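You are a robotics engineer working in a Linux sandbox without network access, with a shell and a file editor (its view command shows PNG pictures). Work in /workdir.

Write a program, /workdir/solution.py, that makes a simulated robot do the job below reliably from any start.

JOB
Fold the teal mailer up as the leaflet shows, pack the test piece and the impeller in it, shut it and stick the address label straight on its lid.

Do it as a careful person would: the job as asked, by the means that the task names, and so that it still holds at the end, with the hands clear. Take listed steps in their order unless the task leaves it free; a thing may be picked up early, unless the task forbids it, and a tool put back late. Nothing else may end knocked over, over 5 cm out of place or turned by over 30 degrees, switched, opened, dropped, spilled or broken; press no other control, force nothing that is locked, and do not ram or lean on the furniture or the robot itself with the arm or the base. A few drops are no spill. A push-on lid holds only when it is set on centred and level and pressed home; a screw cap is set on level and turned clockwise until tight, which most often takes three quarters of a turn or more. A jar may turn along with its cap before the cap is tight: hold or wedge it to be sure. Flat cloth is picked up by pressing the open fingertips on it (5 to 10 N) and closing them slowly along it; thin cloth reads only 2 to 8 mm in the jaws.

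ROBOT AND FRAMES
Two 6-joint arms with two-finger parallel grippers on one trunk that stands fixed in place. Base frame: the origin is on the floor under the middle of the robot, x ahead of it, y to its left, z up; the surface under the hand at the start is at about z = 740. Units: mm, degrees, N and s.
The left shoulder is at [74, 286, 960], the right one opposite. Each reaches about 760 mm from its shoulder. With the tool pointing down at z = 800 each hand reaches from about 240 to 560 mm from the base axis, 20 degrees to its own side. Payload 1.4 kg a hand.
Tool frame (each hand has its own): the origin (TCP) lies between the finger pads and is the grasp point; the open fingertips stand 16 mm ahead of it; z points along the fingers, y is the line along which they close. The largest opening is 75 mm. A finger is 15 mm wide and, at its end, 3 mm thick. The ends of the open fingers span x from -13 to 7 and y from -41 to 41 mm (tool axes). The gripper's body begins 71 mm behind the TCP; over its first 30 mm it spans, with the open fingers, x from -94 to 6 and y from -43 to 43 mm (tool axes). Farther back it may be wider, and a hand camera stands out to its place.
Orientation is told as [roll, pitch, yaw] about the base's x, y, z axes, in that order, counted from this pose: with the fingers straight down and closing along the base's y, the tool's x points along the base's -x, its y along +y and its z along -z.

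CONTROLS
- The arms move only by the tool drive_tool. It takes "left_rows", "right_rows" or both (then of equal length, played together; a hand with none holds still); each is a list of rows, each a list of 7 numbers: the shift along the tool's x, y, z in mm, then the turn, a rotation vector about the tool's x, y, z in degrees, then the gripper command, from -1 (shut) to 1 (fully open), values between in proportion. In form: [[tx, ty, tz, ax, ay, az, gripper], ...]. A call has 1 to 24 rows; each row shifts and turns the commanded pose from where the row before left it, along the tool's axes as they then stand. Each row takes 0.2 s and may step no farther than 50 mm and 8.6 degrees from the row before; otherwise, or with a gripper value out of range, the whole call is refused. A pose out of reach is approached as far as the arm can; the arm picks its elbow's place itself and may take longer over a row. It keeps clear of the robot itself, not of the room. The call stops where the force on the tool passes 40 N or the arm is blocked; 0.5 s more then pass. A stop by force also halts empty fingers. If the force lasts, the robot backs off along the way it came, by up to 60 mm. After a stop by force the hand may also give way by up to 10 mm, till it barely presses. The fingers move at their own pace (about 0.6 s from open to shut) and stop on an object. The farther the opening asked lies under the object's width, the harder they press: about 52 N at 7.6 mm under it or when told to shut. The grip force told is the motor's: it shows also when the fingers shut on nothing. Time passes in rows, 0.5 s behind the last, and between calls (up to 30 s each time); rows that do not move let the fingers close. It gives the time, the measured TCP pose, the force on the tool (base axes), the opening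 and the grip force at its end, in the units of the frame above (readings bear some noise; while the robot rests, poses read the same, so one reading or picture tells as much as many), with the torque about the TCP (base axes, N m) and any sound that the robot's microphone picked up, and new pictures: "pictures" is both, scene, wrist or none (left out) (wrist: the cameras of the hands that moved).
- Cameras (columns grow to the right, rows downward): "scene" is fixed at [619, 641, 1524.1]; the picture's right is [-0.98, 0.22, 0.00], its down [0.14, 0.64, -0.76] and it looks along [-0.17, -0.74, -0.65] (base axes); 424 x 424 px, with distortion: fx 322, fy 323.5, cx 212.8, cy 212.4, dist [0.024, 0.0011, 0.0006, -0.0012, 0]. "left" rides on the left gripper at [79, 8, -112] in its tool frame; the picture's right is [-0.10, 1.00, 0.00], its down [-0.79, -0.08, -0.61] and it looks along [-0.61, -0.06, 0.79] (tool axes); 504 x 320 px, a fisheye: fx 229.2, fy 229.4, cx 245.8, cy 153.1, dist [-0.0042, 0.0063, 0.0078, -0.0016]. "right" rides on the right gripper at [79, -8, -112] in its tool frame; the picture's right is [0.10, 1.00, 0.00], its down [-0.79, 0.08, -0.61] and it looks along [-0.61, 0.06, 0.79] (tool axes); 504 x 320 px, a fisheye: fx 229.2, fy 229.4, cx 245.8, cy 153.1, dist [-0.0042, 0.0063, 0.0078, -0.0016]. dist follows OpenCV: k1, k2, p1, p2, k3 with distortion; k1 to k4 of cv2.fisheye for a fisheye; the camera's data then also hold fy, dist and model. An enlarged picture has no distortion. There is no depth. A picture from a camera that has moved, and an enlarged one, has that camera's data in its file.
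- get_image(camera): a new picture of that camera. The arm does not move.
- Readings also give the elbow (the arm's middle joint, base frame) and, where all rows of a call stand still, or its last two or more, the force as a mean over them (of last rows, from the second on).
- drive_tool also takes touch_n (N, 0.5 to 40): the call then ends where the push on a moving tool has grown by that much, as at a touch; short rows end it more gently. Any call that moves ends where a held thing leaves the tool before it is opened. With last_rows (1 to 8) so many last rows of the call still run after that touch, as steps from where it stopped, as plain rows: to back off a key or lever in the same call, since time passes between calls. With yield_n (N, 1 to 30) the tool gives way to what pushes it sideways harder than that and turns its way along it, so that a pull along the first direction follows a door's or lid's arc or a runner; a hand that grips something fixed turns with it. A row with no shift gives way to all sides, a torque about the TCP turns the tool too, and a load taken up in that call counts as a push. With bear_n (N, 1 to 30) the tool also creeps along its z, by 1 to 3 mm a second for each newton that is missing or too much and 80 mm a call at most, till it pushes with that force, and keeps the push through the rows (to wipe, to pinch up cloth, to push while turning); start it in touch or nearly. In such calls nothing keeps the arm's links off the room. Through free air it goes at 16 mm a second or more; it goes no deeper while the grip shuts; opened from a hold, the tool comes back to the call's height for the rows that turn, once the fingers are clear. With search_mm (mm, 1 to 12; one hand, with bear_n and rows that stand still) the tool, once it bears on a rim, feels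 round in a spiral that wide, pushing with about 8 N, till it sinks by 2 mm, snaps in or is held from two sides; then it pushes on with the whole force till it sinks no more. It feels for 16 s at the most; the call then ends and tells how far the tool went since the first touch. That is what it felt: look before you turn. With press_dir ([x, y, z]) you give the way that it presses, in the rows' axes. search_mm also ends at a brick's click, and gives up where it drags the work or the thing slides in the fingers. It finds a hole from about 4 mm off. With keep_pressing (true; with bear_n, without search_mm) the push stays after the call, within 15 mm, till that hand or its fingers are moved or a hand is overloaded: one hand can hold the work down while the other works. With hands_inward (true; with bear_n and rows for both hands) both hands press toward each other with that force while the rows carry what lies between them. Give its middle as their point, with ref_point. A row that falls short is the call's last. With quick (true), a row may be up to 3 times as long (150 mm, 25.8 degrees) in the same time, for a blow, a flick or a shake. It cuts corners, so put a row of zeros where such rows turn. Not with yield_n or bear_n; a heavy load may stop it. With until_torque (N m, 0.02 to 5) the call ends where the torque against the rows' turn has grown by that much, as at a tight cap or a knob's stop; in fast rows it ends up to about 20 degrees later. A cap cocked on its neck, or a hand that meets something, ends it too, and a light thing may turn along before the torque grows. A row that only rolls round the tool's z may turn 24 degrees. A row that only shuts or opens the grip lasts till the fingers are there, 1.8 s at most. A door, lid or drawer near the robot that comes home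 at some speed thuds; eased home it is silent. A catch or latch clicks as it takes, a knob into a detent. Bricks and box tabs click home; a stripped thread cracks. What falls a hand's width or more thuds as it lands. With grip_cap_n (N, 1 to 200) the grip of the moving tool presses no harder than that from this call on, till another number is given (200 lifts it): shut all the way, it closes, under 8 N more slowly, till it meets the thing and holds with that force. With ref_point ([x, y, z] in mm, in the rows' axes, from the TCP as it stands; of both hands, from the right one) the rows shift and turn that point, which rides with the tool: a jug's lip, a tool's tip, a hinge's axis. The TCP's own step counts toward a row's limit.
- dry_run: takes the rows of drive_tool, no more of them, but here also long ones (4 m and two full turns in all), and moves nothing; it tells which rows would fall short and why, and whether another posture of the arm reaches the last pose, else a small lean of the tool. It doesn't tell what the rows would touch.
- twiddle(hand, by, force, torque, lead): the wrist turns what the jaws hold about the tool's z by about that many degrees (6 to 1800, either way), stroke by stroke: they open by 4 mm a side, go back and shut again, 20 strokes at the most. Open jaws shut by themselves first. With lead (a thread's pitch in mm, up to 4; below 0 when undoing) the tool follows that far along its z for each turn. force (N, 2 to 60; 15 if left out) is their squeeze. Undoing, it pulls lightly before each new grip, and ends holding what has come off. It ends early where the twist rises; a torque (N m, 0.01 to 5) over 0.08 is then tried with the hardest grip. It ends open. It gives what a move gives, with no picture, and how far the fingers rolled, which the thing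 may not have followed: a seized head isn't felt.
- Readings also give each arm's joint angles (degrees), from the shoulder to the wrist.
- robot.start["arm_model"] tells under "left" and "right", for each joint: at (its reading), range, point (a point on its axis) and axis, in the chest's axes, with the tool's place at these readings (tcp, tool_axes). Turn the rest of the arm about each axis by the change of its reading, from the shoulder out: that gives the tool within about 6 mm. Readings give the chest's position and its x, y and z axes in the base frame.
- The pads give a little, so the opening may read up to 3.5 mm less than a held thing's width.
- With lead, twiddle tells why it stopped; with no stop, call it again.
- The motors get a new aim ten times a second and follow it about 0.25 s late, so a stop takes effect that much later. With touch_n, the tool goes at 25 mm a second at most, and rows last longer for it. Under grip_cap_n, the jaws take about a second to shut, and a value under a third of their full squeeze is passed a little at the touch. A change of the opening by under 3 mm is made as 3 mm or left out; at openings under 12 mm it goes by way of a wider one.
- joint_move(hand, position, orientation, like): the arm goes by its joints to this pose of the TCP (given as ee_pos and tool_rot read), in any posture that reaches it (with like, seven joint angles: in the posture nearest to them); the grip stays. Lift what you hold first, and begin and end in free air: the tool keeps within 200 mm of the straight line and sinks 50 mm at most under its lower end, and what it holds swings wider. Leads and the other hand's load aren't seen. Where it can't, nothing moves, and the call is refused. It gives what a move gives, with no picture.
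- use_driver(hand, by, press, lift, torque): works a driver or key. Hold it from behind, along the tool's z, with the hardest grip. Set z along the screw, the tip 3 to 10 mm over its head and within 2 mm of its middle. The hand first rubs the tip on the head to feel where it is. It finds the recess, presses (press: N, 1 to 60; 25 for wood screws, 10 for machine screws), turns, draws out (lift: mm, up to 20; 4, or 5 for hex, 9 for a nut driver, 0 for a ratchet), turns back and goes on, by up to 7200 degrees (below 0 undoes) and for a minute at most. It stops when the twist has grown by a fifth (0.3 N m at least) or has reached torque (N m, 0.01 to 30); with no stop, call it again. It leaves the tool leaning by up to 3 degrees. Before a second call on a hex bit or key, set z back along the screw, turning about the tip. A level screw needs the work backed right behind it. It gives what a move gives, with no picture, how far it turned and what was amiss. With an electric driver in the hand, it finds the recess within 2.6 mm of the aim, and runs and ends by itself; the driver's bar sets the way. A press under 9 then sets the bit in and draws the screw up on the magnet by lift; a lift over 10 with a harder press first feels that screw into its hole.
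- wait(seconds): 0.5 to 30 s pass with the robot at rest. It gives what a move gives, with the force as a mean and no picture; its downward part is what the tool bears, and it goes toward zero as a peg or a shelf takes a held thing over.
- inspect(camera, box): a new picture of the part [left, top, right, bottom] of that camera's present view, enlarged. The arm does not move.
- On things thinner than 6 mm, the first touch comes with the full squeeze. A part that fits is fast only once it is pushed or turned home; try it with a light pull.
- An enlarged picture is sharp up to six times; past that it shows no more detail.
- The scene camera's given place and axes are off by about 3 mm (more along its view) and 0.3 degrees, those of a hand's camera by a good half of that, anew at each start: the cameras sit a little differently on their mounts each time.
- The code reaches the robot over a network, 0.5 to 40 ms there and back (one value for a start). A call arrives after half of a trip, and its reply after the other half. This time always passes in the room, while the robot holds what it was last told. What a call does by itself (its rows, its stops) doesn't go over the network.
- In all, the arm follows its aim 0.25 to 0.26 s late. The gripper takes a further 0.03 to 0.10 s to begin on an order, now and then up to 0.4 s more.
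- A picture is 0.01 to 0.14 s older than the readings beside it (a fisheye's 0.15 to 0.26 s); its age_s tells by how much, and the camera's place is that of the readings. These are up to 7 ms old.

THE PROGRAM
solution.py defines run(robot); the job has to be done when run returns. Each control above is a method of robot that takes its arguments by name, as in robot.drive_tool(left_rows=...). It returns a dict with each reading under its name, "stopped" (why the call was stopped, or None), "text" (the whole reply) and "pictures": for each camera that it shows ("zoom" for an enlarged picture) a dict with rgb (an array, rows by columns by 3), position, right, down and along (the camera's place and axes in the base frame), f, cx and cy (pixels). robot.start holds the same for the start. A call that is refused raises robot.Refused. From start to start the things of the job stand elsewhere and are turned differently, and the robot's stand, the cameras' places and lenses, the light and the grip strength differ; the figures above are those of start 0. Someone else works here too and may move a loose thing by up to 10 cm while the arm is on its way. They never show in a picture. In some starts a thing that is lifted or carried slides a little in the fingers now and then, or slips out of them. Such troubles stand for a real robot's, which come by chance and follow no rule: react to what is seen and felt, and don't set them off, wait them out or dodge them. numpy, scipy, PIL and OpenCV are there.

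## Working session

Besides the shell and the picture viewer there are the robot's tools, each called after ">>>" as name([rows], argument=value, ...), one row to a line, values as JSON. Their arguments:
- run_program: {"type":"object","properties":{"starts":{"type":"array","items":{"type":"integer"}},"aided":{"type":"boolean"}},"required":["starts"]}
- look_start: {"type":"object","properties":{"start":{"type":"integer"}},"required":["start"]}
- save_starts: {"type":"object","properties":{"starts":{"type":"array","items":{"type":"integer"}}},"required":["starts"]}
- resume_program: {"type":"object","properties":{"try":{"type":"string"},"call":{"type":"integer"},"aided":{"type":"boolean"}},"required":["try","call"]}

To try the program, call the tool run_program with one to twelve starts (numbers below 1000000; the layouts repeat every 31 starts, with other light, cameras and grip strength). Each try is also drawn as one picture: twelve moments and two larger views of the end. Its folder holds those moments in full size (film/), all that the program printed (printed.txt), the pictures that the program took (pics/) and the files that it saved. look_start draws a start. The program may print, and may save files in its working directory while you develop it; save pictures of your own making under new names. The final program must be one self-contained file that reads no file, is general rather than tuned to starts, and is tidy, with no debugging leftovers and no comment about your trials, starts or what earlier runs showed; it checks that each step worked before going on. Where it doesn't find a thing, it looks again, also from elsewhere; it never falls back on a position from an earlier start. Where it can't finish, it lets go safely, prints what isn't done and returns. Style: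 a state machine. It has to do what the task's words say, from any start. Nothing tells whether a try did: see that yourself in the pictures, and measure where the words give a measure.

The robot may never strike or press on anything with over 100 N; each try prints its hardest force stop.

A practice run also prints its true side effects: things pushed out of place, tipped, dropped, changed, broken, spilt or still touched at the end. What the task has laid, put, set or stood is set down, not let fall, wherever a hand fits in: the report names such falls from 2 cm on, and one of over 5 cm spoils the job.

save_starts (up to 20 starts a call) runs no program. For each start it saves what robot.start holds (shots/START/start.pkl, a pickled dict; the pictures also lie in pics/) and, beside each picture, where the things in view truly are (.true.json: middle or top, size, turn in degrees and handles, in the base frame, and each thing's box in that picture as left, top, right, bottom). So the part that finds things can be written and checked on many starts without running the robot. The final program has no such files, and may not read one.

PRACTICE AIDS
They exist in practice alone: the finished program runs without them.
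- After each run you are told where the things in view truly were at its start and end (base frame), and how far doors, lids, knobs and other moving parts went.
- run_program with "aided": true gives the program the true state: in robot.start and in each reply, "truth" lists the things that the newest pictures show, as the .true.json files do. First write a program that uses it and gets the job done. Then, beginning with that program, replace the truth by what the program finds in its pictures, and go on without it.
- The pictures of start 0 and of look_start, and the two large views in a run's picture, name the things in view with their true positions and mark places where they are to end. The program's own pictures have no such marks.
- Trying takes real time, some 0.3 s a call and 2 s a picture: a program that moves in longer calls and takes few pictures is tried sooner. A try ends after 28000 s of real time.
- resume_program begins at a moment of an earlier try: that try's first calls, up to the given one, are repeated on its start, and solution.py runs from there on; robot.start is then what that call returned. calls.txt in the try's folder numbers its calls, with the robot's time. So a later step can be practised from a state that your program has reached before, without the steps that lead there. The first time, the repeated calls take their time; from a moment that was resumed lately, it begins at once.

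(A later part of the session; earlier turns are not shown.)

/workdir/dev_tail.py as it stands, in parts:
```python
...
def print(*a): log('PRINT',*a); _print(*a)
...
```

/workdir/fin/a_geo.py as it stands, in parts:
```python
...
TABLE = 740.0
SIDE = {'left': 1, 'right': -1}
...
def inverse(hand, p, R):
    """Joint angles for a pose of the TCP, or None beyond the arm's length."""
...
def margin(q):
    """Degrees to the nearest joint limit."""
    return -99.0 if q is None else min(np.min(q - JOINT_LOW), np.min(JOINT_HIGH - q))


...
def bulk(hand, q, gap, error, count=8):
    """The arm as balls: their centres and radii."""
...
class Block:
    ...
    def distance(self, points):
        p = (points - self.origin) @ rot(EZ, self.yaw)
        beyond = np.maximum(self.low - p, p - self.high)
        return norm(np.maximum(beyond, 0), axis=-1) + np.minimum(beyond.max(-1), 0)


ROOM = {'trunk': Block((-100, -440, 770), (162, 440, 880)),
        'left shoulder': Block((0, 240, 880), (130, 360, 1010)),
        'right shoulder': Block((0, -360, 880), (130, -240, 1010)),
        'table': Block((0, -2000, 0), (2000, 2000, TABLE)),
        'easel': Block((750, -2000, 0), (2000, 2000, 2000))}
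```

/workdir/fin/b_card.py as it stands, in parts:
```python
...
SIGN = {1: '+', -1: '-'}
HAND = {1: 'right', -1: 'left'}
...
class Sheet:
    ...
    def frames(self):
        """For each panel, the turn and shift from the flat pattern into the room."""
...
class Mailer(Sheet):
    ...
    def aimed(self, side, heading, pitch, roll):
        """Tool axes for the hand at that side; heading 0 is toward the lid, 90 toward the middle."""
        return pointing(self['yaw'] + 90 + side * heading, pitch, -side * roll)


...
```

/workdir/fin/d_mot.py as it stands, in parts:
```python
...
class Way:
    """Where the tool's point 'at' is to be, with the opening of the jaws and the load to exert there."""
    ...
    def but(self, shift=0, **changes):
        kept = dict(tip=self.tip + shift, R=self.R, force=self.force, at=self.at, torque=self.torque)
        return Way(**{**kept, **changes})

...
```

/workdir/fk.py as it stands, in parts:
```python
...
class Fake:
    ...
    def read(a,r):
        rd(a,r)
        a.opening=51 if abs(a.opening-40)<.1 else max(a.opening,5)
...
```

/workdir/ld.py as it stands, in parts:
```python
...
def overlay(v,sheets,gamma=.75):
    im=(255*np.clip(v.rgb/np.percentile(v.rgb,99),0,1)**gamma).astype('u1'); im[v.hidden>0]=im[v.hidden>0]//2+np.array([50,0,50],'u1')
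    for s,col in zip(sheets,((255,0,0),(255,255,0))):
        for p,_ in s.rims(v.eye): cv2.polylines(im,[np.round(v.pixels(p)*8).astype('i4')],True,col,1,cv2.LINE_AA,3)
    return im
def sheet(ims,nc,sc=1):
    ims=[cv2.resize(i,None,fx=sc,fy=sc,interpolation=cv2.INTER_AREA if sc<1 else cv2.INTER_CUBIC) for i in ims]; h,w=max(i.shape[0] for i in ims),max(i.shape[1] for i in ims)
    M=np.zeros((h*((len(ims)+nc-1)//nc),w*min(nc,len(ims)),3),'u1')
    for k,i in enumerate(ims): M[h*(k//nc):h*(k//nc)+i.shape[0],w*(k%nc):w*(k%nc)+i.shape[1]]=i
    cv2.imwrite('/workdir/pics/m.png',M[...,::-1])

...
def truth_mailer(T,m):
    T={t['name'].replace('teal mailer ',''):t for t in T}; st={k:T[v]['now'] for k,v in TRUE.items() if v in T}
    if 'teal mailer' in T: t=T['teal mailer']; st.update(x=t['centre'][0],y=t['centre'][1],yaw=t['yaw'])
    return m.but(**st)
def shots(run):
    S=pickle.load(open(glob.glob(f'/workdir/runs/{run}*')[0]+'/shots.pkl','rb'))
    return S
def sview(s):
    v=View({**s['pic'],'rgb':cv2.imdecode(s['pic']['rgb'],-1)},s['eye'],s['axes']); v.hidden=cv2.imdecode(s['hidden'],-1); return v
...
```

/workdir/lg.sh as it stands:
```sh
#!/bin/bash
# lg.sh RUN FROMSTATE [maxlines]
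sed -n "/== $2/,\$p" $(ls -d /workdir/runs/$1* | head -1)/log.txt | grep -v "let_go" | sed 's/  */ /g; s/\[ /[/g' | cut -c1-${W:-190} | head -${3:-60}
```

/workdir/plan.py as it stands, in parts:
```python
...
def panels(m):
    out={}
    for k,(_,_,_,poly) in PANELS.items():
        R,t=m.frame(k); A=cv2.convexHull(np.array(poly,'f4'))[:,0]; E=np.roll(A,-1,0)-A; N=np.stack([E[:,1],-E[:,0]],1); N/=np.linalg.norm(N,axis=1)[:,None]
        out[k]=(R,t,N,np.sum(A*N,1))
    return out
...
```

>>> resume_program(try="064_start0", call=213, aided=true)

```text
start 0: the program ran to its end; ended at 464 s after 50 calls; force stops 0; side effects: sp box front is still touched; picture: runs/065_start0/film.png
truly, at the start (base frame, mm): teal mailer middle [487.0, -158.0, 741.0], turned 99.0 degrees; test piece middle [434.0, 111.0, 749.0], turned 162.0 degrees; teal mailer inside top [483.0, -158.0, 743.0], turned 99.0 degrees; impeller middle [428.0, 209.0, 749.0], turned -119.0 degrees; address label middle [477.0, -477.0, 815.0], turned -125.0 degrees; teal mailer lid middle [315.0, -185.0, 741.0], turned to -0.0 degrees (shut 90.0, open 0.0); teal mailer back wall middle [400.0, -172.0, 741.0], turned to -0.0 degrees (shut 90.0, open 0.0); teal mailer left lid wing middle [331.0, -289.0, 741.0], turned to 0.0 degrees (shut 90.0, open 0.0); teal mailer tuck flap middle [233.0, -198.0, 741.0], turned to -0.0 degrees (shut 90.0, open 0.0); teal mailer left back ear middle [420.0, -285.0, 741.0], turned to 0.0 degrees (shut 90.0, open 0.0); teal mailer right lid wing middle [298.0, -81.0, 741.0], turned to 0.0 degrees (shut 90.0, open 0.0); teal mailer right back ear middle [384.0, -58.0, 741.0], turned to 0.0 degrees (shut 90.0, open 0.0); teal mailer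 left outer wall middle [507.0, -281.0, 741.0], turned to -0.0 degrees (shut 90.0, open 0.0); teal mailer right inner wall middle [457.0, 34.0, 741.0], turned to 0.0 degrees (shut 90.0, open 0.0); teal mailer right wall top middle [462.0, 0.0, 741.0], turned to 0.0 degrees (shut 90.0, open 0.0); teal mailer right outer wall middle [468.0, -34.0, 741.0], turned to -0.0 degrees (shut 90.0, open 0.0)
truly, at the end (base frame, mm): teal mailer middle [409.0, 50.0, 741.0], turned -89.0 degrees; test piece middle [546.0, 381.0, 749.0], turned -81.0 degrees; teal mailer inside top [413.0, 50.0, 743.0], turned -89.0 degrees; impeller middle [423.0, 440.0, 749.0], turned -98.0 degrees; address label middle [477.0, -477.0, 815.0], turned -125.0 degrees; teal mailer front wall middle [351.0, 49.0, 773.0], turned to 86.5 degrees (shut 90.0, open 0.0); teal mailer right front ear middle [353.0, -66.0, 772.0], turned to 0.1 degrees (shut 90.0, open 0.0); teal mailer left lid wing middle [463.0, 156.0, 860.0], turned to -1.1 degrees (shut 90.0, open 0.0); teal mailer left back ear middle [462.0, 166.0, 772.0], turned to 4.1 degrees (shut 90.0, open 0.0); teal mailer left wall top middle [407.0, 210.0, 742.0], turned to 1.0 degrees (shut 90.0, open 0.0); teal mailer left outer wall middle [408.0, 175.0, 742.0], turned to 0.0 degrees (shut 90.0, open 0.0); teal mailer left front ear middle [375.0, 137.0, 773.0], turned to 94.8 degrees (shut 90.0, open 0.0); teal mailer left inner wall middle [407.0, 244.0, 742.0], turned to 0.0 degrees (shut 90.0, open 0.0); teal mailer right outer wall middle [411.0, -75.0, 742.0], turned to 0.6 degrees (shut 90.0, open 0.0); teal mailer back wall middle [465.0, 51.0, 773.0], turned to 90.8 degrees (shut 90.0, open 0.0); teal mailer right wall top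 middle [412.0, -110.0, 742.0], turned to 0.1 degrees (shut 90.0, open 0.0)
truly, parts that move: teal mailer lid turns from 90 (shut) to 0 (open) degrees: -0 at the start, -10.8 to 0.8 on the way, -1.1 at the end; teal mailer back wall turns from 90 (shut) to 0 (open) degrees: -0 at the start, -0 to 159.6 on the way, 90.8 at the end; teal mailer left lid wing turns from 90 (shut) to 0 (open) degrees: 0 at the start, -7 to 0.2 on the way, -1.1 at the end; teal mailer tuck flap turns from 90 (shut) to 0 (open) degrees: -0 at the start, -2.5 to 0.2 on the way, -1.3 at the end; teal mailer left back ear turns from 90 (shut) to 0 (open) degrees: 0 at the start, -66.9 to 24.3 on the way, 4.1 at the end; teal mailer right lid wing turns from 90 (shut) to 0 (open) degrees: 0 at the start, 0 to 0.3 on the way, 0.3 at the end; teal mailer right back ear turns from 90 (shut) to 0 (open) degrees: 0 at the start, -66.9 to 0.4 on the way, -32.9 at the end; teal mailer left outer wall turns from 90 (shut) to 0 (open) degrees: -0 at the start, -2 to 1 on the way, 0 at the end
```

```bash
cd /workdir; ./lg.sh 065 fold_ears 70 | cut -c1-130; cat > sh.py <<'E'
"""sh.py RUN slice|list ncols scale [o]"""
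import sys; A=sys.argv[1:]
exec(open('/workdir/ld.py').read())
S=shots(A[0]); idx=eval('list(range(len(S)))[%s]'%A[1]) if ':' in A[1] else [int(i) for i in A[1].split(',')]; ims=[]
for i in idx:
    s=S[i]; v=sview(s)
    if len(A)>4: im=overlay(v,[Mailer(**(s.get('fit') or s['mailer']))]+([truth_mailer(list(s['truth'].values()),Mailer(**s['mailer']))] if A[4]=='t' else []))
    else: im=(255*np.clip(v.rgb/np.percentile(v.rgb,99),0,1)**.7).astype('u1')
    if im.shape[0]>330: im=cv2.resize(im,(int(im.shape[1]*400/im.shape[0]),400),interpolation=cv2.INTER_AREA)
    cv2.putText(im,str(i),(3,16),0,.55,(255,0,0),2); ims.append(im)
sheet(ims,int(A[2]),float(A[3]))
E
python3 sh.py 065 -10:-2 4 .75
```

```text
[213 417s] == fold_ears-1
[217 421s] fit [0, 1] seen 0.91 box 420,57,-92 tilt 0 err 1.4,-3.6,0.1 f=83/84 b=88/87 bE+=-32/-33 bE-=-33
[219 427s] fold_ear:1447.0 l tip [-138.2 -79.3 17.7] err [0.7 -2.2 -1.5] push [-0.3 -0.1 0.3] gap 0.0
[220 427s] shot 2 box 420,57,-92 tilt 0 err 1.4,-3.6,0.1 f=83/84 b=88/87 bE+=-32/-33 bE-=-33
[221 428s] fold_ear:1447.1 l tip [-134.5 -67.1 18.5] err [-1.5 -3.2 -2.2] push [0.8 0.4 -0.5] gap 0.0
[222 428s] shot 3 box 420,57,-92 tilt 0 err 1.4,-3.6,0.1 f=83/84 b=88/87 bE+=-32/-33 fE-=-0/11 bE-=-33/-33
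[223 429s] fold_ear:1447.2 l tip [-132. -53.6 21. ] err [0.3 -4. -1.5] push [-0. 0.9 0.7] gap 0.0
[224 429s] shot 4 box 420,57,-92 tilt 0 err 1.4,-3.6,0.1 f=83/84 b=88/87 bE+=-32/-33 fE-=-0/24 bE-=-33/-33
[225 430s] fold_ear:1447.3 l tip [-127.1 -37.5 24. ] err [-0.2 -1.1 -0.1] push [1.4 1.2 -1.1] gap 0.0
[226 430s] shot 5 box 420,57,-92 tilt 0 err 1.4,-3.6,0.1 f=83/84 b=88/87 bE+=-32 fE-=-0/42 bE-=-33/-33
[227 431s] fold_ear:1447.4 l tip [-116.1 -25.4 26.5] err [1.3 0.2 1.2] push [1. 1.1 -0.2] gap 0.0
[228 431s] shot 6 box 420,57,-92 tilt 0 err 1.4,-3.6,0.1 f=83/84 b=88/87 bE+=-32 fE-=-0/61 bE-=-33/-33
[229 432s] fold_ear:1447.5 l tip [-104.7 -20. 25.2] err [0.2 -1.5 -0.9] push [1.9 1. -0.3] gap 0.0
[230 432s] shot 7 box 420,57,-92 tilt 0 err 1.4,-3.6,0.1 f=83/84 b=88/87 bE+=-32 fE-=-0/76 bE-=-33/-33
[231 433s] fold_ear:1447.6 l tip [-89.3 -18.6 25.5] err [1.4 -2.7 -1. ] push [2.1 0.3 -0.9] gap 0.0
[232 433s] shot 8 box 420,57,-92 tilt 0 err 1.4,-3.6,0.1 f=83/84 b=88/87 bE+=-32 fE-=-0/100 bE-=-33/-33
[233 434s] fold_ear:1447.7 l tip [-71. -25.5 26.1] err [5.5 -7.5 -0.1] push [0.9 -0.5 -0.8] gap 0.0
[234 434s] shot 9 box 420,57,-92 tilt 0 err 1.4,-3.6,0.1 f=83/84 b=88/87 bE+=-32 fE-=-0/129 bE-=-33/-33
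[235 436s] fold_ear:1447.8 l tip [-58.3 -37.6 25. ] err [5.5 -12.9 -0.5] push [0.8 -0.5 -0.5] gap 0.0
[236 436s] shot 10 box 420,57,-92 tilt 0 err 1.4,-3.6,0.1 f=83/84 b=88/87 bE+=-32 fE-=-0/155 bE-=-33/-33
[237 437s] fold_ear:1447.9 l tip [-51.1 -44.5 23.7] err [2.9 -9.5 -0.5] push [1.3 -1.7 -1.8] gap 0.0
[238 437s] shot 11 box 420,57,-92 tilt 0 err 1.4,-3.6,0.1 f=83/84 b=88/87 bE+=-32 fE-=-0/166 bE-=-33/-33
[240 444s] fold_ear:1449 l tip [-130.9 -44.3 67.3] err [1.8 -3.6 -0.2] push [-0.5 -0.1 -0.2] gap 0.0
[242 449s] fold_ear:1447.0 l tip [-124.9 118.6 30. ] err [-14.8 13.2 10.1] push [4. 2.1 -5.5] gap 0.0
[243 449s] shot 12 box 420,56,-92 tilt 3 err 1.4,-2.6,0.1 f=83/86 b=88/65 bE+=-32 fE-=90/95 bE-=-33/-34 wing-=0/-4
[244 450s] fold_ear:1447.1 l tip [-130.5 80. 37.4] err [2.5 17.9 16.1] push [-0.2 -1.3 -1.5] gap 0.0
[245 450s] shot 13 box 420,57,-92 tilt 0 err 1.4,-3.6,0.1 f=83/84 b=88/93 bE+=-32 fE-=90/95 bE-=-33/-5
[246 452s] fold_ear:1447.2 l tip [-131.1 61.1 34.3] err [0.8 14.5 12.5] push [0.6 -1.3 -2.4] gap 0.0
[247 452s] shot 14 box 420,57,-92 tilt 0 err 1.4,-3.6,0.1 f=83/84 b=88/101 bE+=-32 fE-=90/95 bE-=-33/12
[248 453s] fold_ear:1447.3 l tip [-133.8 56.5 35.5] err [-8.2 24.1 13.1] push [2.7 -1.6 -3.2] gap 0.0
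[249 453s] shot 15 box 419,57,-91 tilt 0 err 2.4,-3.6,-0.9 f=83/84 b=88/104 bE+=-32 fE-=90/95 bE-=-33/12 wing-=0/-4
[250 454s] fold_ear:1447.4 l tip [-134.8 52.2 35.8] err [-20.4 30.8 13.1] push [5.7 -1.7 -4.4] gap 0.0
[251 454s] shot 16 box 418,58,-91 tilt 1 err 3.4,-4.6,-0.9 f=83/84 b=88/108 lid=-1/-4 bE+=-32 fE-=90/95 bE-=-33/12 wing-=0/-6
[252 455s] fold_ear:1447.5 l tip [-136.3 53.3 36.5] err [-36.1 38.2 13.6] push [9.3 -0.4 -5.7] gap 0.0
[253 455s] shot 17 box 418,57,-91 tilt 0 err 3.4,-3.6,-0.9 f=83/84 b=88/107 lid=-1/-3 bE+=-32 fE-=90/95 bE-=-33/12 wing-=0/-7
[254 456s] fold_ear:1447.6 l tip [-135.2 59.2 37.1] err [-50.5 45. 14.1] push [12.8 2.3 -9.3] gap 0.0
[255 456s] shot 18 box 420,54,-91 tilt 0 err 1.4,-0.6,-0.9 f=83/84 b=88/103 bE+=-32 fE-=90/95 bE-=-33/12 wing-=0/-6
[256 457s] fold_ear:1447.7 l tip [-113.6 70.4 41.9] err [-43.8 51.4 19.1] push [9.6 -2.2 -2.3] gap 0.0
[257 457s] shot 19 box 420,42,-94 tilt 0 err 1.4,11.4,2.1 f=83/86 b=88/101 bE+=-32 fE-=90/95 bE-=-33/12
[258 458s] fold_ear:1447.8 l tip [-89.3 77.8 48.6] err [-31.8 49.2 26.1] push [7.7 -0.3 -3.7] gap 0.0
[259 458s] shot 20 box 420,41,-95 tilt 0 err 1.4,12.4,3.1 f=83/86 b=88/93 bE+=-32 fE-=90/95 bE-=-33/24 wing-=0/-4
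[260 459s] fold_ear:1447.9 l tip [-89.2 92.8 49.2] err [-39.7 50.9 27.2] push [7.5 0.2 -3.5] gap 0.0
[261 459s] shot 21 box 420,41,-95 tilt 0 err 1.4,12.4,3.1 f=83/86 b=88/79 bE+=-32 fE-=90/95 bE-=-33/24
[263 464s] fold_ear:1449 l tip [-127.9 -4.7 72.2] err [0. -2.5 -0.2] push [0.6 0.8 -1.6] gap 0.0
[263 464s] end cpu 6 box 409,50,-89 tilt 0 err 12.4,3.4,-2.9 f=83/86 b=88/91 bE+=-32 fE-=90/95 bE-=90/4
```

View /workdir/pics/m.png

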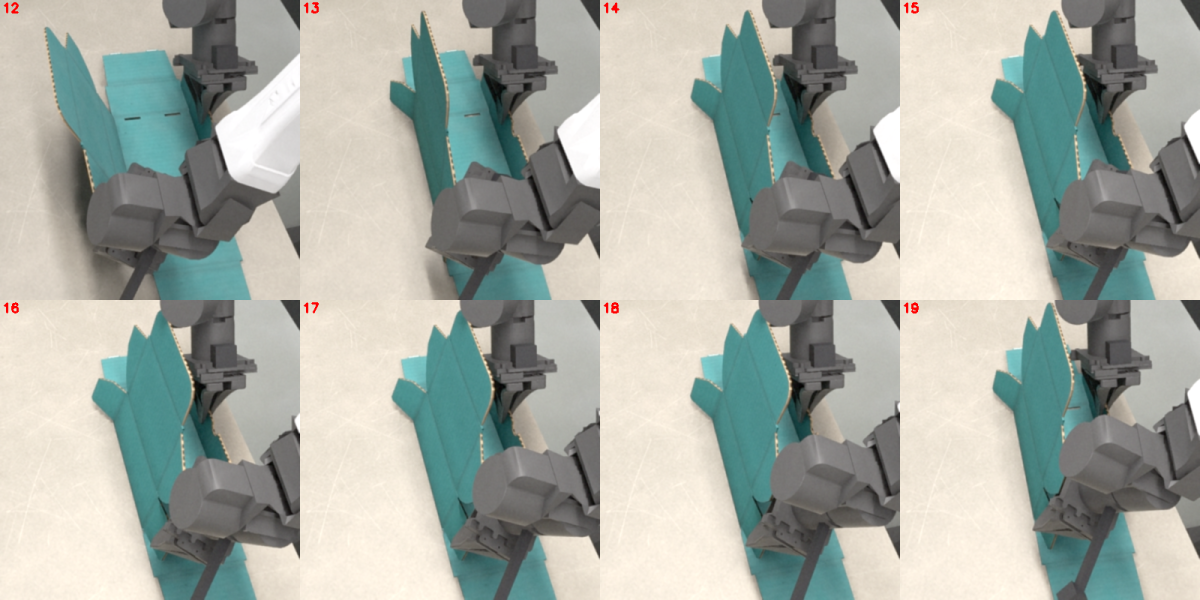

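```bash
cd /workdir; cat > gp.py <<'E'
"""dense gripper model for offline planning"""
exec(open('/workdir/ld.py').read())
def grip_pts(gap,hand):
    g=gap/2; P=[]
    for s in (1,-1):
        for z in np.linspace(16,-55,15):
            f=(16-z)/71; x0=-5-(92*f if z<0 else 92*f*.6); t=3+21*f
            for x in np.linspace(x0,7,max(2,int((7-x0)/7))):
                P+=[(x,s*g,z,0),(x,s*(g+t),z,0)]
    for x in np.linspace(-94,6,11):
        for y in np.linspace(-43,43,9): P+=[(x,y,-71,0),(x,y,-85,0)]
    for z in np.linspace(-100,-162,5): P.append((-43,0,z,29))
    for x in np.linspace(10,97,8): P.append((x,4*SIDE[hand],-116,10))
    return np.array(P,float)
def panel_gaps(m,way,hand,gap=0,only=None):
    G=grip_pts(gap,hand); pts=G[:,:3]@way.R.T+way.p; out={}
    for (name,panel),(R,t) in zip(m.panels.items(),m.frames().values()):
        if only and name not in only: continue
        p=(pts-t)@R; beyond=np.maximum((p[:,:2]@panel.normals.T-panel.offsets).max(1),0)
        out[name]=np.min(np.hypot(beyond,p[:,2]-1.5)-1.5-G[:,3])
    out['table']=np.min(pts[:,2]-TABLE-G[:,3])
    return out
def reach(hand,way):
    q=inverse(hand,way.p,way.R)
    if q is None: return -99
    c,r=bulk(hand,q,0,np.zeros(18)); return min(margin(q),q[2]-25,min((ROOM[k].distance(c)-r)[8:].min() for k in ('trunk','easel','left shoulder','right shoulder'))-5)
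E
cat > /tmp/l.py <<'E'
exec(open('/workdir/gp.py').read())
def way(m,side,a,aim,r=43,z=76.5):
    name='back ear'+SIGN[side]; R,t=m.but(**{name:a}).frames()[name]
    return Way(R@[side*(90+r),z,-3.5]+t,m.aimed(side,*aim))
base=dict(x=420,yaw=-90,front=84,back=88,**{'front ear-':90,'front ear+':90})
for a,r in ((-62,52),(-32,45),(0,43),(45,43),(95,43),(140,43),(166,43)):
    res=[]
    for aim in itertools.product(range(50,125,10),range(25,60,7),range(130,280,15)):
        e=min(reach(HAND[s],way(Mailer(y=y,**base),s,a,aim,r)) for s in (1,-1) for y in (55,150))
        if e<5: continue
        m=Mailer(y=55,**base,**{'back ear-':a}); g=panel_gaps(m,way(m,-1,a,aim,r),'left',only=['wing-','lid','back','front ear-','front','back ear-'])
        ear=g.pop('back ear-'); g.pop('table'); res.append((round(min(g.values())),round(ear),round(e),aim))
    res.sort(reverse=True); m=Mailer(y=55,**base,**{'back ear-':a})
    print(a,'old',{k:round(v) for k,v in panel_gaps(m,way(m,-1,a,(70,45,230),r),'left',only=['wing-','back','front ear-','back ear-']).items()},len(res),[x for x in res if x[1]>=-2][:7])
E
python3 /tmp/l.py
```

```text
-62 old {'back': 9, 'front ear-': 45, 'back ear-': -1, 'wing-': -9, 'table': 15} 159 [(39, 0, 23, (80, 25, 130)), (33, -1, 9, (90, 32, 145)), (32, 0, 23, (80, 25, 145)), (31, -1, 24, (70, 25, 130)), (30, 0, 30, (80, 32, 130)), (29, -1, 13, (90, 39, 130)), (26, -1, 17, (90, 39, 145))]
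-32 old {'back': 17, 'front ear-': 42, 'back ear-': -1, 'wing-': -1, 'table': 16} 157 [(39, -1, 24, (80, 25, 130)), (38, -1, 23, (70, 25, 130)), (38, -1, 7, (90, 32, 130)), (37, -1, 24, (80, 25, 145)), (35, 0, 26, (60, 25, 130)), (34, -1, 30, (80, 32, 130)), (32, -1, 23, (70, 25, 145))]
0 old {'back': 31, 'front ear-': 38, 'back ear-': -1, 'wing-': 14, 'table': 17} 161 [(39, -1, 23, (80, 25, 130)), (39, -1, 23, (70, 25, 130)), (38, -1, 25, (60, 25, 130)), (37, -1, 30, (50, 25, 130)), (36, -1, 12, (90, 32, 130)), (35, -1, 37, (50, 32, 130)), (35, -1, 32, (60, 32, 130))]
45 old {'back': 38, 'front ear-': 25, 'back ear-': -1, 'wing-': 32, 'table': 18} 172 [(35, -1, 7, (70, 25, 205)), (34, -1, 27, (50, 25, 130)), (33, -1, 25, (50, 25, 190)), (32, -1, 11, (70, 32, 205)), (31, -1, 26, (60, 25, 205)), (31, -1, 26, (60, 25, 190)), (29, 0, 25, (60, 25, 130))]
95 old {'back': 36, 'front ear-': -1, 'back ear-': -1, 'wing-': 30, 'table': 19} 197 [(12, 0, 24, (70, 25, 175)), (10, 0, 28, (60, 25, 175)), (10, -1, 35, (60, 32, 175)), (8, 1, 28, (60, 25, 160)), (8, 1, 27, (60, 25, 145)), (8, 1, 27, (60, 25, 130)), (8, 1, 9, (80, 25, 190))]
140 old {'back': 24, 'front ear-': 2, 'back ear-': 1, 'wing-': 17, 'table': 18} 206 [(8, 0, 21, (80, 25, 190)), (7, -1, 32, (70, 53, 205)), (6, 0, 17, (70, 53, 220)), (5, 1, 10, (80, 32, 205)), (5, 0, 25, (80, 32, 190)), (5, 0, 13, (80, 39, 205)), (5, -1, 45, (50, 53, 205))]
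166 old {'back': 8, 'front ear-': 11, 'back ear-': -1, 'wing-': 1, 'table': 18} 201 [(8, 0, 44, (50, 53, 220)), (8, 0, 29, (50, 53, 235)), (7, 0, 32, (60, 46, 220)), (6, 0, 47, (60, 46, 205)), (6, 0, 43, (50, 46, 205)), (6, -1, 14, (50, 53, 250)), (5, 0, 27, (70, 25, 205))]
```

```bash
cd /workdir; cat > /tmp/l.py <<'E'
exec(open('/workdir/gp.py').read())
def way(m,side,a,aim,r=43,z=76.5):
    name='back ear'+SIGN[side]; R,t=m.but(**{name:a}).frames()[name]
    return Way(R@[side*(90+r),z,-3.5]+t,m.aimed(side,*aim))
base=dict(x=420,yaw=-90,front=84,back=88,**{'front ear-':90,'front ear+':90})
A=list(itertools.product(range(50,115,10),range(24,60,6),range(100,290,15)))
steps=((-58,52),(-32,45),(0,43),(45,43),(140,43),(166,43)); S={}
for a,r in steps:
    for aim in A:
        e=min(reach(HAND[s],way(Mailer(y=y,**base),s,a,aim,r)) for s in (1,-1) for y in (55,150))
        if e<4: continue
        m=Mailer(y=55,**base,**{'back ear-':a}); g=panel_gaps(m,way(m,-1,a,aim,r),'left',only=['wing-','lid','back','back ear-','outer-','inner-'])
        ear=g.pop('back ear-'); 
        if ear>-2.5: S[a,aim]=(round(min(g.values())),round(e))
    print(a,sorted([(v,k[1]) for k,v in S.items() if k[0]==a],reverse=True)[:8])
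res=[(min(S.get((a,aim),(-99,))[0] for a,_ in steps[:4]),[S.get((a,aim)) for a,_ in steps],aim) for aim in A]
for r in sorted(res,key=lambda r:-r[0])[:14]: print(r)
E
python3 /tmp/l.py
```

```text
-58 [((18, 38), (70, 54, 100)), ((18, 23), (80, 54, 100)), ((17, 46), (70, 48, 100)), ((17, 41), (70, 42, 100)), ((17, 34), (70, 36, 100)), ((17, 33), (80, 42, 100)), ((17, 32), (80, 48, 100)), ((17, 31), (80, 36, 100))]
-32 [((18, 34), (80, 42, 100)), ((18, 19), (90, 48, 100)), ((18, 14), (90, 42, 100)), ((17, 40), (70, 42, 115)), ((17, 40), (70, 42, 100)), ((17, 40), (50, 36, 100)), ((17, 36), (60, 36, 100)), ((17, 35), (80, 42, 115))]
0 [((16, 51), (50, 48, 100)), ((16, 48), (60, 48, 100)), ((16, 46), (70, 48, 100)), ((16, 39), (80, 48, 100)), ((16, 24), (90, 48, 100)), ((16, 9), (100, 48, 100)), ((15, 51), (50, 48, 115)), ((15, 48), (60, 48, 115))]
45 [((17, 53), (50, 54, 100)), ((17, 50), (50, 48, 100)), ((17, 48), (60, 48, 100)), ((17, 46), (70, 48, 100)), ((16, 51), (50, 48, 115)), ((16, 46), (50, 42, 115)), ((16, 45), (50, 42, 100)), ((16, 42), (60, 42, 115))]
140 [((20, 13), (50, 54, 250)), ((19, 42), (50, 54, 220)), ((19, 28), (50, 54, 235)), ((19, 28), (50, 48, 235)), ((19, 15), (60, 54, 235)), ((19, 15), (60, 48, 235)), ((19, 15), (50, 36, 250)), ((19, 14), (50, 42, 250))]
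166 [((11, 40), (50, 42, 205)), ((11, 36), (50, 36, 205)), ((10, 42), (60, 36, 205)), ((10, 42), (50, 48, 220)), ((10, 37), (50, 42, 220)), ((10, 34), (50, 36, 220)), ((10, 30), (50, 30, 220)), ((9, 44), (50, 54, 220))]
(15, [(15, 36), (17, 35), (15, 34), (16, 33), (9, 35), (-1, 38)], (50, 30, 100))
(15, [(16, 31), (17, 30), (15, 30), (16, 29), (0, 33), (-1, 34)], (60, 30, 100))
(15, [(15, 37), (17, 36), (15, 36), (16, 36), (-1, 39), (-1, 40)], (60, 36, 100))
(15, [(16, 28), (17, 28), (15, 28), (16, 28), (0, 29), (-1, 30)], (70, 30, 100))
(15, [(17, 34), (17, 34), (15, 34), (16, 34), (-1, 35), (-10, 36)], (70, 36, 100))
(15, [(17, 41), (17, 40), (15, 40), (16, 40), (-3, 42), (-21, 42)], (70, 42, 100))
(15, [(16, 22), (16, 22), (15, 22), (15, 22), (-1, 22), (-1, 22)], (80, 24, 100))
(15, [(16, 28), (17, 28), (15, 28), (16, 28), (-1, 28), (-2, 28)], (80, 30, 100))
(15, [(17, 31), (17, 32), (15, 34), (16, 34), (-4, 34), (-12, 34)], (80, 36, 100))
(15, [(17, 33), (18, 34), (15, 37), (16, 40), (-16, 40), (-19, 40)], (80, 42, 100))
(15, [(17, 5), (18, 14), (15, 19), (16, 28), (-18, 40), (-5, 40)], (90, 42, 100))
(14, [(15, 32), (15, 30), (14, 29), (15, 24), (3, 24), (-1, 28)], (50, 24, 115))
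(14, [(15, 37), (16, 35), (14, 34), (15, 34), (-1, 37), (-1, 40)], (50, 30, 115))
(14, [(15, 26), (15, 25), (14, 24), (15, 24), (-1, 28), (-1, 29)], (60, 24, 115))
```

```bash
cd /workdir; cat > /tmp/l.py <<'E'
exec(open('/workdir/gp.py').read())
def way(m,side,a,aim,r=43,z=76.5):
    name='back ear'+SIGN[side]; R,t=m.but(**{name:a}).frames()[name]
    return Way(R@[side*(90+r),z,-3.5]+t,m.aimed(side,*aim))
base=dict(x=420,yaw=-90,front=84,back=88,**{'front ear-':90,'front ear+':90})
for K,aims in (((0,95,140,165),[(70,40,125),(62,42,205),(58,42,210),(54,42,212)]),((0,95,140,165),[(72,38,140),(66,40,195),(62,42,208),(54,42,212)])):
  for a,r in ((-58,52),(-32,48),(0,43),(22,43),(45,43),(70,43),(95,43),(120,43),(140,43),(155,43),(166,43)):
    aim=[np.interp(a,K,v) for v in zip(*aims)]
    e=min(reach(HAND[s],way(Mailer(y=y,**base),s,a,aim,r)) for s in (1,-1) for y in (55,150))
    m=Mailer(y=55,**base,**{'back ear-':a}); g=panel_gaps(m,way(m,-1,a,aim,r),'left',only=['wing-','lid','back','back ear-','outer-','inner-','front ear-','front'])
    print(a,round(e),{k:round(v) for k,v in g.items() if v<20})
E
python3 /tmp/l.py
```

```text
-58 39 {'back ear-': -1, 'wing-': 14, 'table': 15}
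-32 38 {'back ear-': -1, 'table': 16}
0 38 {'back ear-': -1, 'outer-': 14, 'table': 17}
22 39 {'back ear-': -1, 'outer-': 14, 'wing-': 5, 'table': 17}
45 40 {'back ear-': 0, 'outer-': 14, 'wing-': 0, 'table': 17}
70 42 {'front ear-': 20, 'back ear-': -1, 'outer-': 15, 'wing-': 9, 'table': 18}
95 35 {'front ear-': 0, 'back ear-': -1, 'outer-': 15, 'table': 18}
120 39 {'front': 17, 'front ear-': 0, 'back ear-': -1, 'table': 18}
140 39 {'front': 15, 'front ear-': -1, 'back ear-': -1, 'table': 18}
155 40 {'front': 19, 'back': 18, 'front ear-': -1, 'back ear-': 0, 'table': 17}
166 41 {'back': 10, 'lid': 20, 'front ear-': 1, 'back ear-': 1, 'wing-': 15, 'table': 17}
-58 37 {'back ear-': -1, 'wing-': 15, 'table': 15}
-32 36 {'back ear-': -1, 'table': 15}
0 36 {'back ear-': -1, 'outer-': 13, 'wing-': 17, 'table': 16}
22 37 {'back ear-': -1, 'outer-': 14, 'wing-': -1, 'table': 17}
45 38 {'back ear-': 0, 'outer-': 14, 'wing-': 3, 'table': 17}
70 39 {'back ear-': -1, 'outer-': 15, 'wing-': 5, 'table': 18}
95 39 {'front ear-': 4, 'back ear-': -1, 'outer-': 15, 'table': 18}
120 39 {'front ear-': -1, 'back ear-': -1, 'table': 18}
140 39 {'front': 18, 'front ear-': -1, 'back ear-': 0, 'table': 18}
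155 41 {'back': 18, 'front ear-': 0, 'back ear-': 0, 'wing-': 19, 'table': 17}
166 41 {'back': 10, 'lid': 20, 'front ear-': 1, 'back ear-': 1, 'wing-': 15, 'table': 17}
```

```bash
cd /workdir; cat > /tmp/l.py <<'E'
exec(open('/workdir/gp.py').read())
def way(m,side,a,aim,r=43,z=76.5):
    name='back ear'+SIGN[side]; R,t=m.but(**{name:a}).frames()[name]
    return Way(R@[side*(90+r),z,-3.5]+t,m.aimed(side,*aim))
base=dict(x=420,yaw=-90,front=84,back=88,**{'front ear-':90,'front ear+':90})
for a in (-55,0,30,60,80):
    m=Mailer(y=55,**base,**{'back ear-':a}); print('a',a)
    for h,p in ((50,30),(50,38),(65,36),(65,44),(80,38),(85,46)):
        row=[]
        for roll in range(100,270,15):
            w=way(m,-1,a,(h,p,roll),52 if a<0 else 43); g=panel_gaps(m,w,'left',only=['wing-','lid','back','outer-','inner-','front','back ear-']); ear=g.pop('back ear-')
            e=min(reach(HAND[s],way(Mailer(y=y,**base),s,a,(h,p,roll))) for s in (1,-1) for y in (55,150))
            row.append('  . ' if e<4 else f"{min(g.values()):3.0f}{'!' if ear<-2.5 else ' '}")
        print(h,p,''.join(row))
E
python3 /tmp/l.py
```

```text
a -55
50 30  16  15  14   3  -6  -7  -5  -1  -1  -1   5   . 
50 38   8   6   4  -1  -1  -1  -6  -7  -2  -1  -1   . 
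65 36  17  16  15  11   3  -0  -1  -1  -1   .   .   . 
65 44  16   7   7   4   1  -1  -4  -9  -7   .   .   . 
80 38  17  16  15  15  12  -1   0   .   .   .   .   . 
85 46  17  16  16  15  10  -0  -0   .   .   .   .   . 
a 0
50 30  15  14  13   7  -2  -6  -4   3  13  14   .   . 
50 38  15  14  13  12   1   1   2   2  13  14   .   . 
65 36  15  14  13  13   3   5   6   6  13   .   .   . 
65 44  15  15  14   3  -1  -1   1   1   9   .   .   . 
80 38  15  14  13  12   3   5   5   .   .   .   .   . 
85 46  16  15  13   1  -1  -0   1   .   .   .   .   . 
a 30
50 30  16  15  14   8  -1  -5  -3   4  13  14   .   . 
50 38  16  15  14   9   7   6  11  14  14  14   .   . 
65 36  16  15  14   6   5   4  12  14  14   .   .   . 
65 44  16  15  10  -0  -1   2   4  14  14   .   .   . 
80 38  16  15  14   1   3   2   6   .   .   .   .   . 
85 46  16  12  -0  -1  -0   0   1   .   .   .   .   . 
a 60
50 30  16  15  14   9  -1  -4  -3   5  14  10   7   . 
50 38  17  16  13   8  11  11  15  14  15  15   .   . 
65 36  16  15   6   5   4   9  14  14  14   .   .   . 
65 44  17  11  -1  -1   0   1  11  15  15   .   .   . 
80 38  17  12  -0   0  -1  -0  12   .   .   .   .   . 
85 46   6  -1  -1  -1  -1  -1   6   .   .   .   .   . 
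a 80
50 30  16  15  15   9  -0  -4  -2   5  14   6  -1   . 
50 38  17  16   6   8   5  15  15  15  15  10  -1   . 
65 36  17  13  -0  -0  -1   6  15  15  15   .   .   . 
65 44  12   2  -1  -1  -1  -1  15  15  15   .   .   . 
80 38   9  -1  -1  -1  -1  -1  15   .   .   .   .   . 
85 46  -1  -1  -1  -1  -1  -1  10   .   .   .   .   . 
```

```bash
cd /workdir; ls; wc -l fin/*; cat mk.py; cat lg.sh; cat fka.sh; cat sub.py
```

```text
__pycache__
cal1.pkl
cal1.py
cal2.py
cal3.py
colT.npy
colfit.py
colfit2.py
colfit3.py
colfit4.py
colx.npy
dev_tail.py
dv
dv.py
fake.py
fin
fk.py
fka.sh
flex.pkl
flexfit.py
flexfit2.py
flexrows.pkl
geo.py
gp.py
id.py
ld.py
lg.sh
mk.py
mk.sh
mont.py
outl.py
pics
plan.py
pm.py
probe_all.pkl
rect.py
runs
scan1.py
sh.py
shots
solution.py
src
start0
sub.py
tab.py
  217 fin/a_geo.py
  115 fin/b_card.py
  177 fin/c_vis.py
   85 fin/c_x_find.py
  317 fin/d_mot.py
   84 fin/e_cal.py
  272 fin/h_job.py
  115 fin/i_crease.py
  198 fin/j_sides.py
   35 fin/y_run.py
 1615 total
"""mk.py [final | stop=STATE] [RUN[,RUN]:STATE]"""
import sys,glob,pickle,base64,zlib
src=''.join(open(f).read() for f in sorted(glob.glob('/workdir/fin/[a-y]_*.py')))
stop=None; res=None; slow=[]; cams=['scene']
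def build(stop,res): return src+f'\nSTOP={stop!r}\nRESUME={res!r}\nSLOW={slow!r}\nCAMS={cams!r}\n'+open('/workdir/dev_tail.py').read()
if 'final' in sys.argv: out=src
else:
    exec(compile(build(None,None),'solution.py','exec'),{'__name__':'sol'})
    for a in sys.argv[1:]:
        if a.startswith('stop='): stop=a[5:]
        elif a.startswith('slow='): slow=a[5:].split(',')
        elif a.startswith('cams='): cams=a[5:].split(',')
        else:
            runs,key=a.split(':'); res=(key,[])
            for run in runs.split(','):
                d=sorted(glob.glob(f'/workdir/runs/{run}*'))[0]; blob=pickle.load(open(d+'/marks.pkl','rb'))[key]
                res[1].append(base64.b64encode(zlib.compress(blob)).decode()); print('resume',d.split('/')[-1],'call',pickle.loads(blob)[0])
    out=build(stop,res)
compile(out,'solution.py','exec'); open('/workdir/solution.py','w').write(out); print(len(out.split('\n')),'lines')
#!/bin/bash
# lg.sh RUN FROMSTATE [maxlines]
sed -n "/== $2/,\$p" $(ls -d /workdir/runs/$1* | head -1)/log.txt | grep -v "let_go" | sed 's/  */ /g; s/\[ /[/g' | cut -c1-${W:-190} | head -${3:-60}
#!/bin/bash
# fka.sh N N N
cd /workdir; echo "$@" | tr ' ' '\n' | xargs -P 2 -I{} sh -c 'OMP_NUM_THREADS=1 OPENBLAS_NUM_THREADS=1 timeout 500 python3 fk.py {} > /tmp/fk_{}.txt 2>&1'; for i in "$@"; do grep -v "put.*left table" /tmp/fk_$i.txt | cut -c1-160 | head -${L:-6}; done
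def sub(f,a,b,n=1):
    f=f if '/' in f or f.endswith('.py') else __import__('glob').glob(f'/workdir/fin/{f}*')[0]
    s=open(f).read(); assert s.count(a)>=1,(f,a); open(f,'w').write(s.replace(a,b) if n==0 else s.replace(a,b,n))
def cut(f,a,b,new):
    """replace from a up to (not including) b"""
    f=f if '/' in f or f.endswith('.py') else __import__('glob').glob(f'/workdir/fin/{f}*')[0]
    s=open(f).read(); i=s.index(a); j=s.index(b,i+1) if b else len(s); open(f,'w').write(s[:i]+new+s[j:])
```

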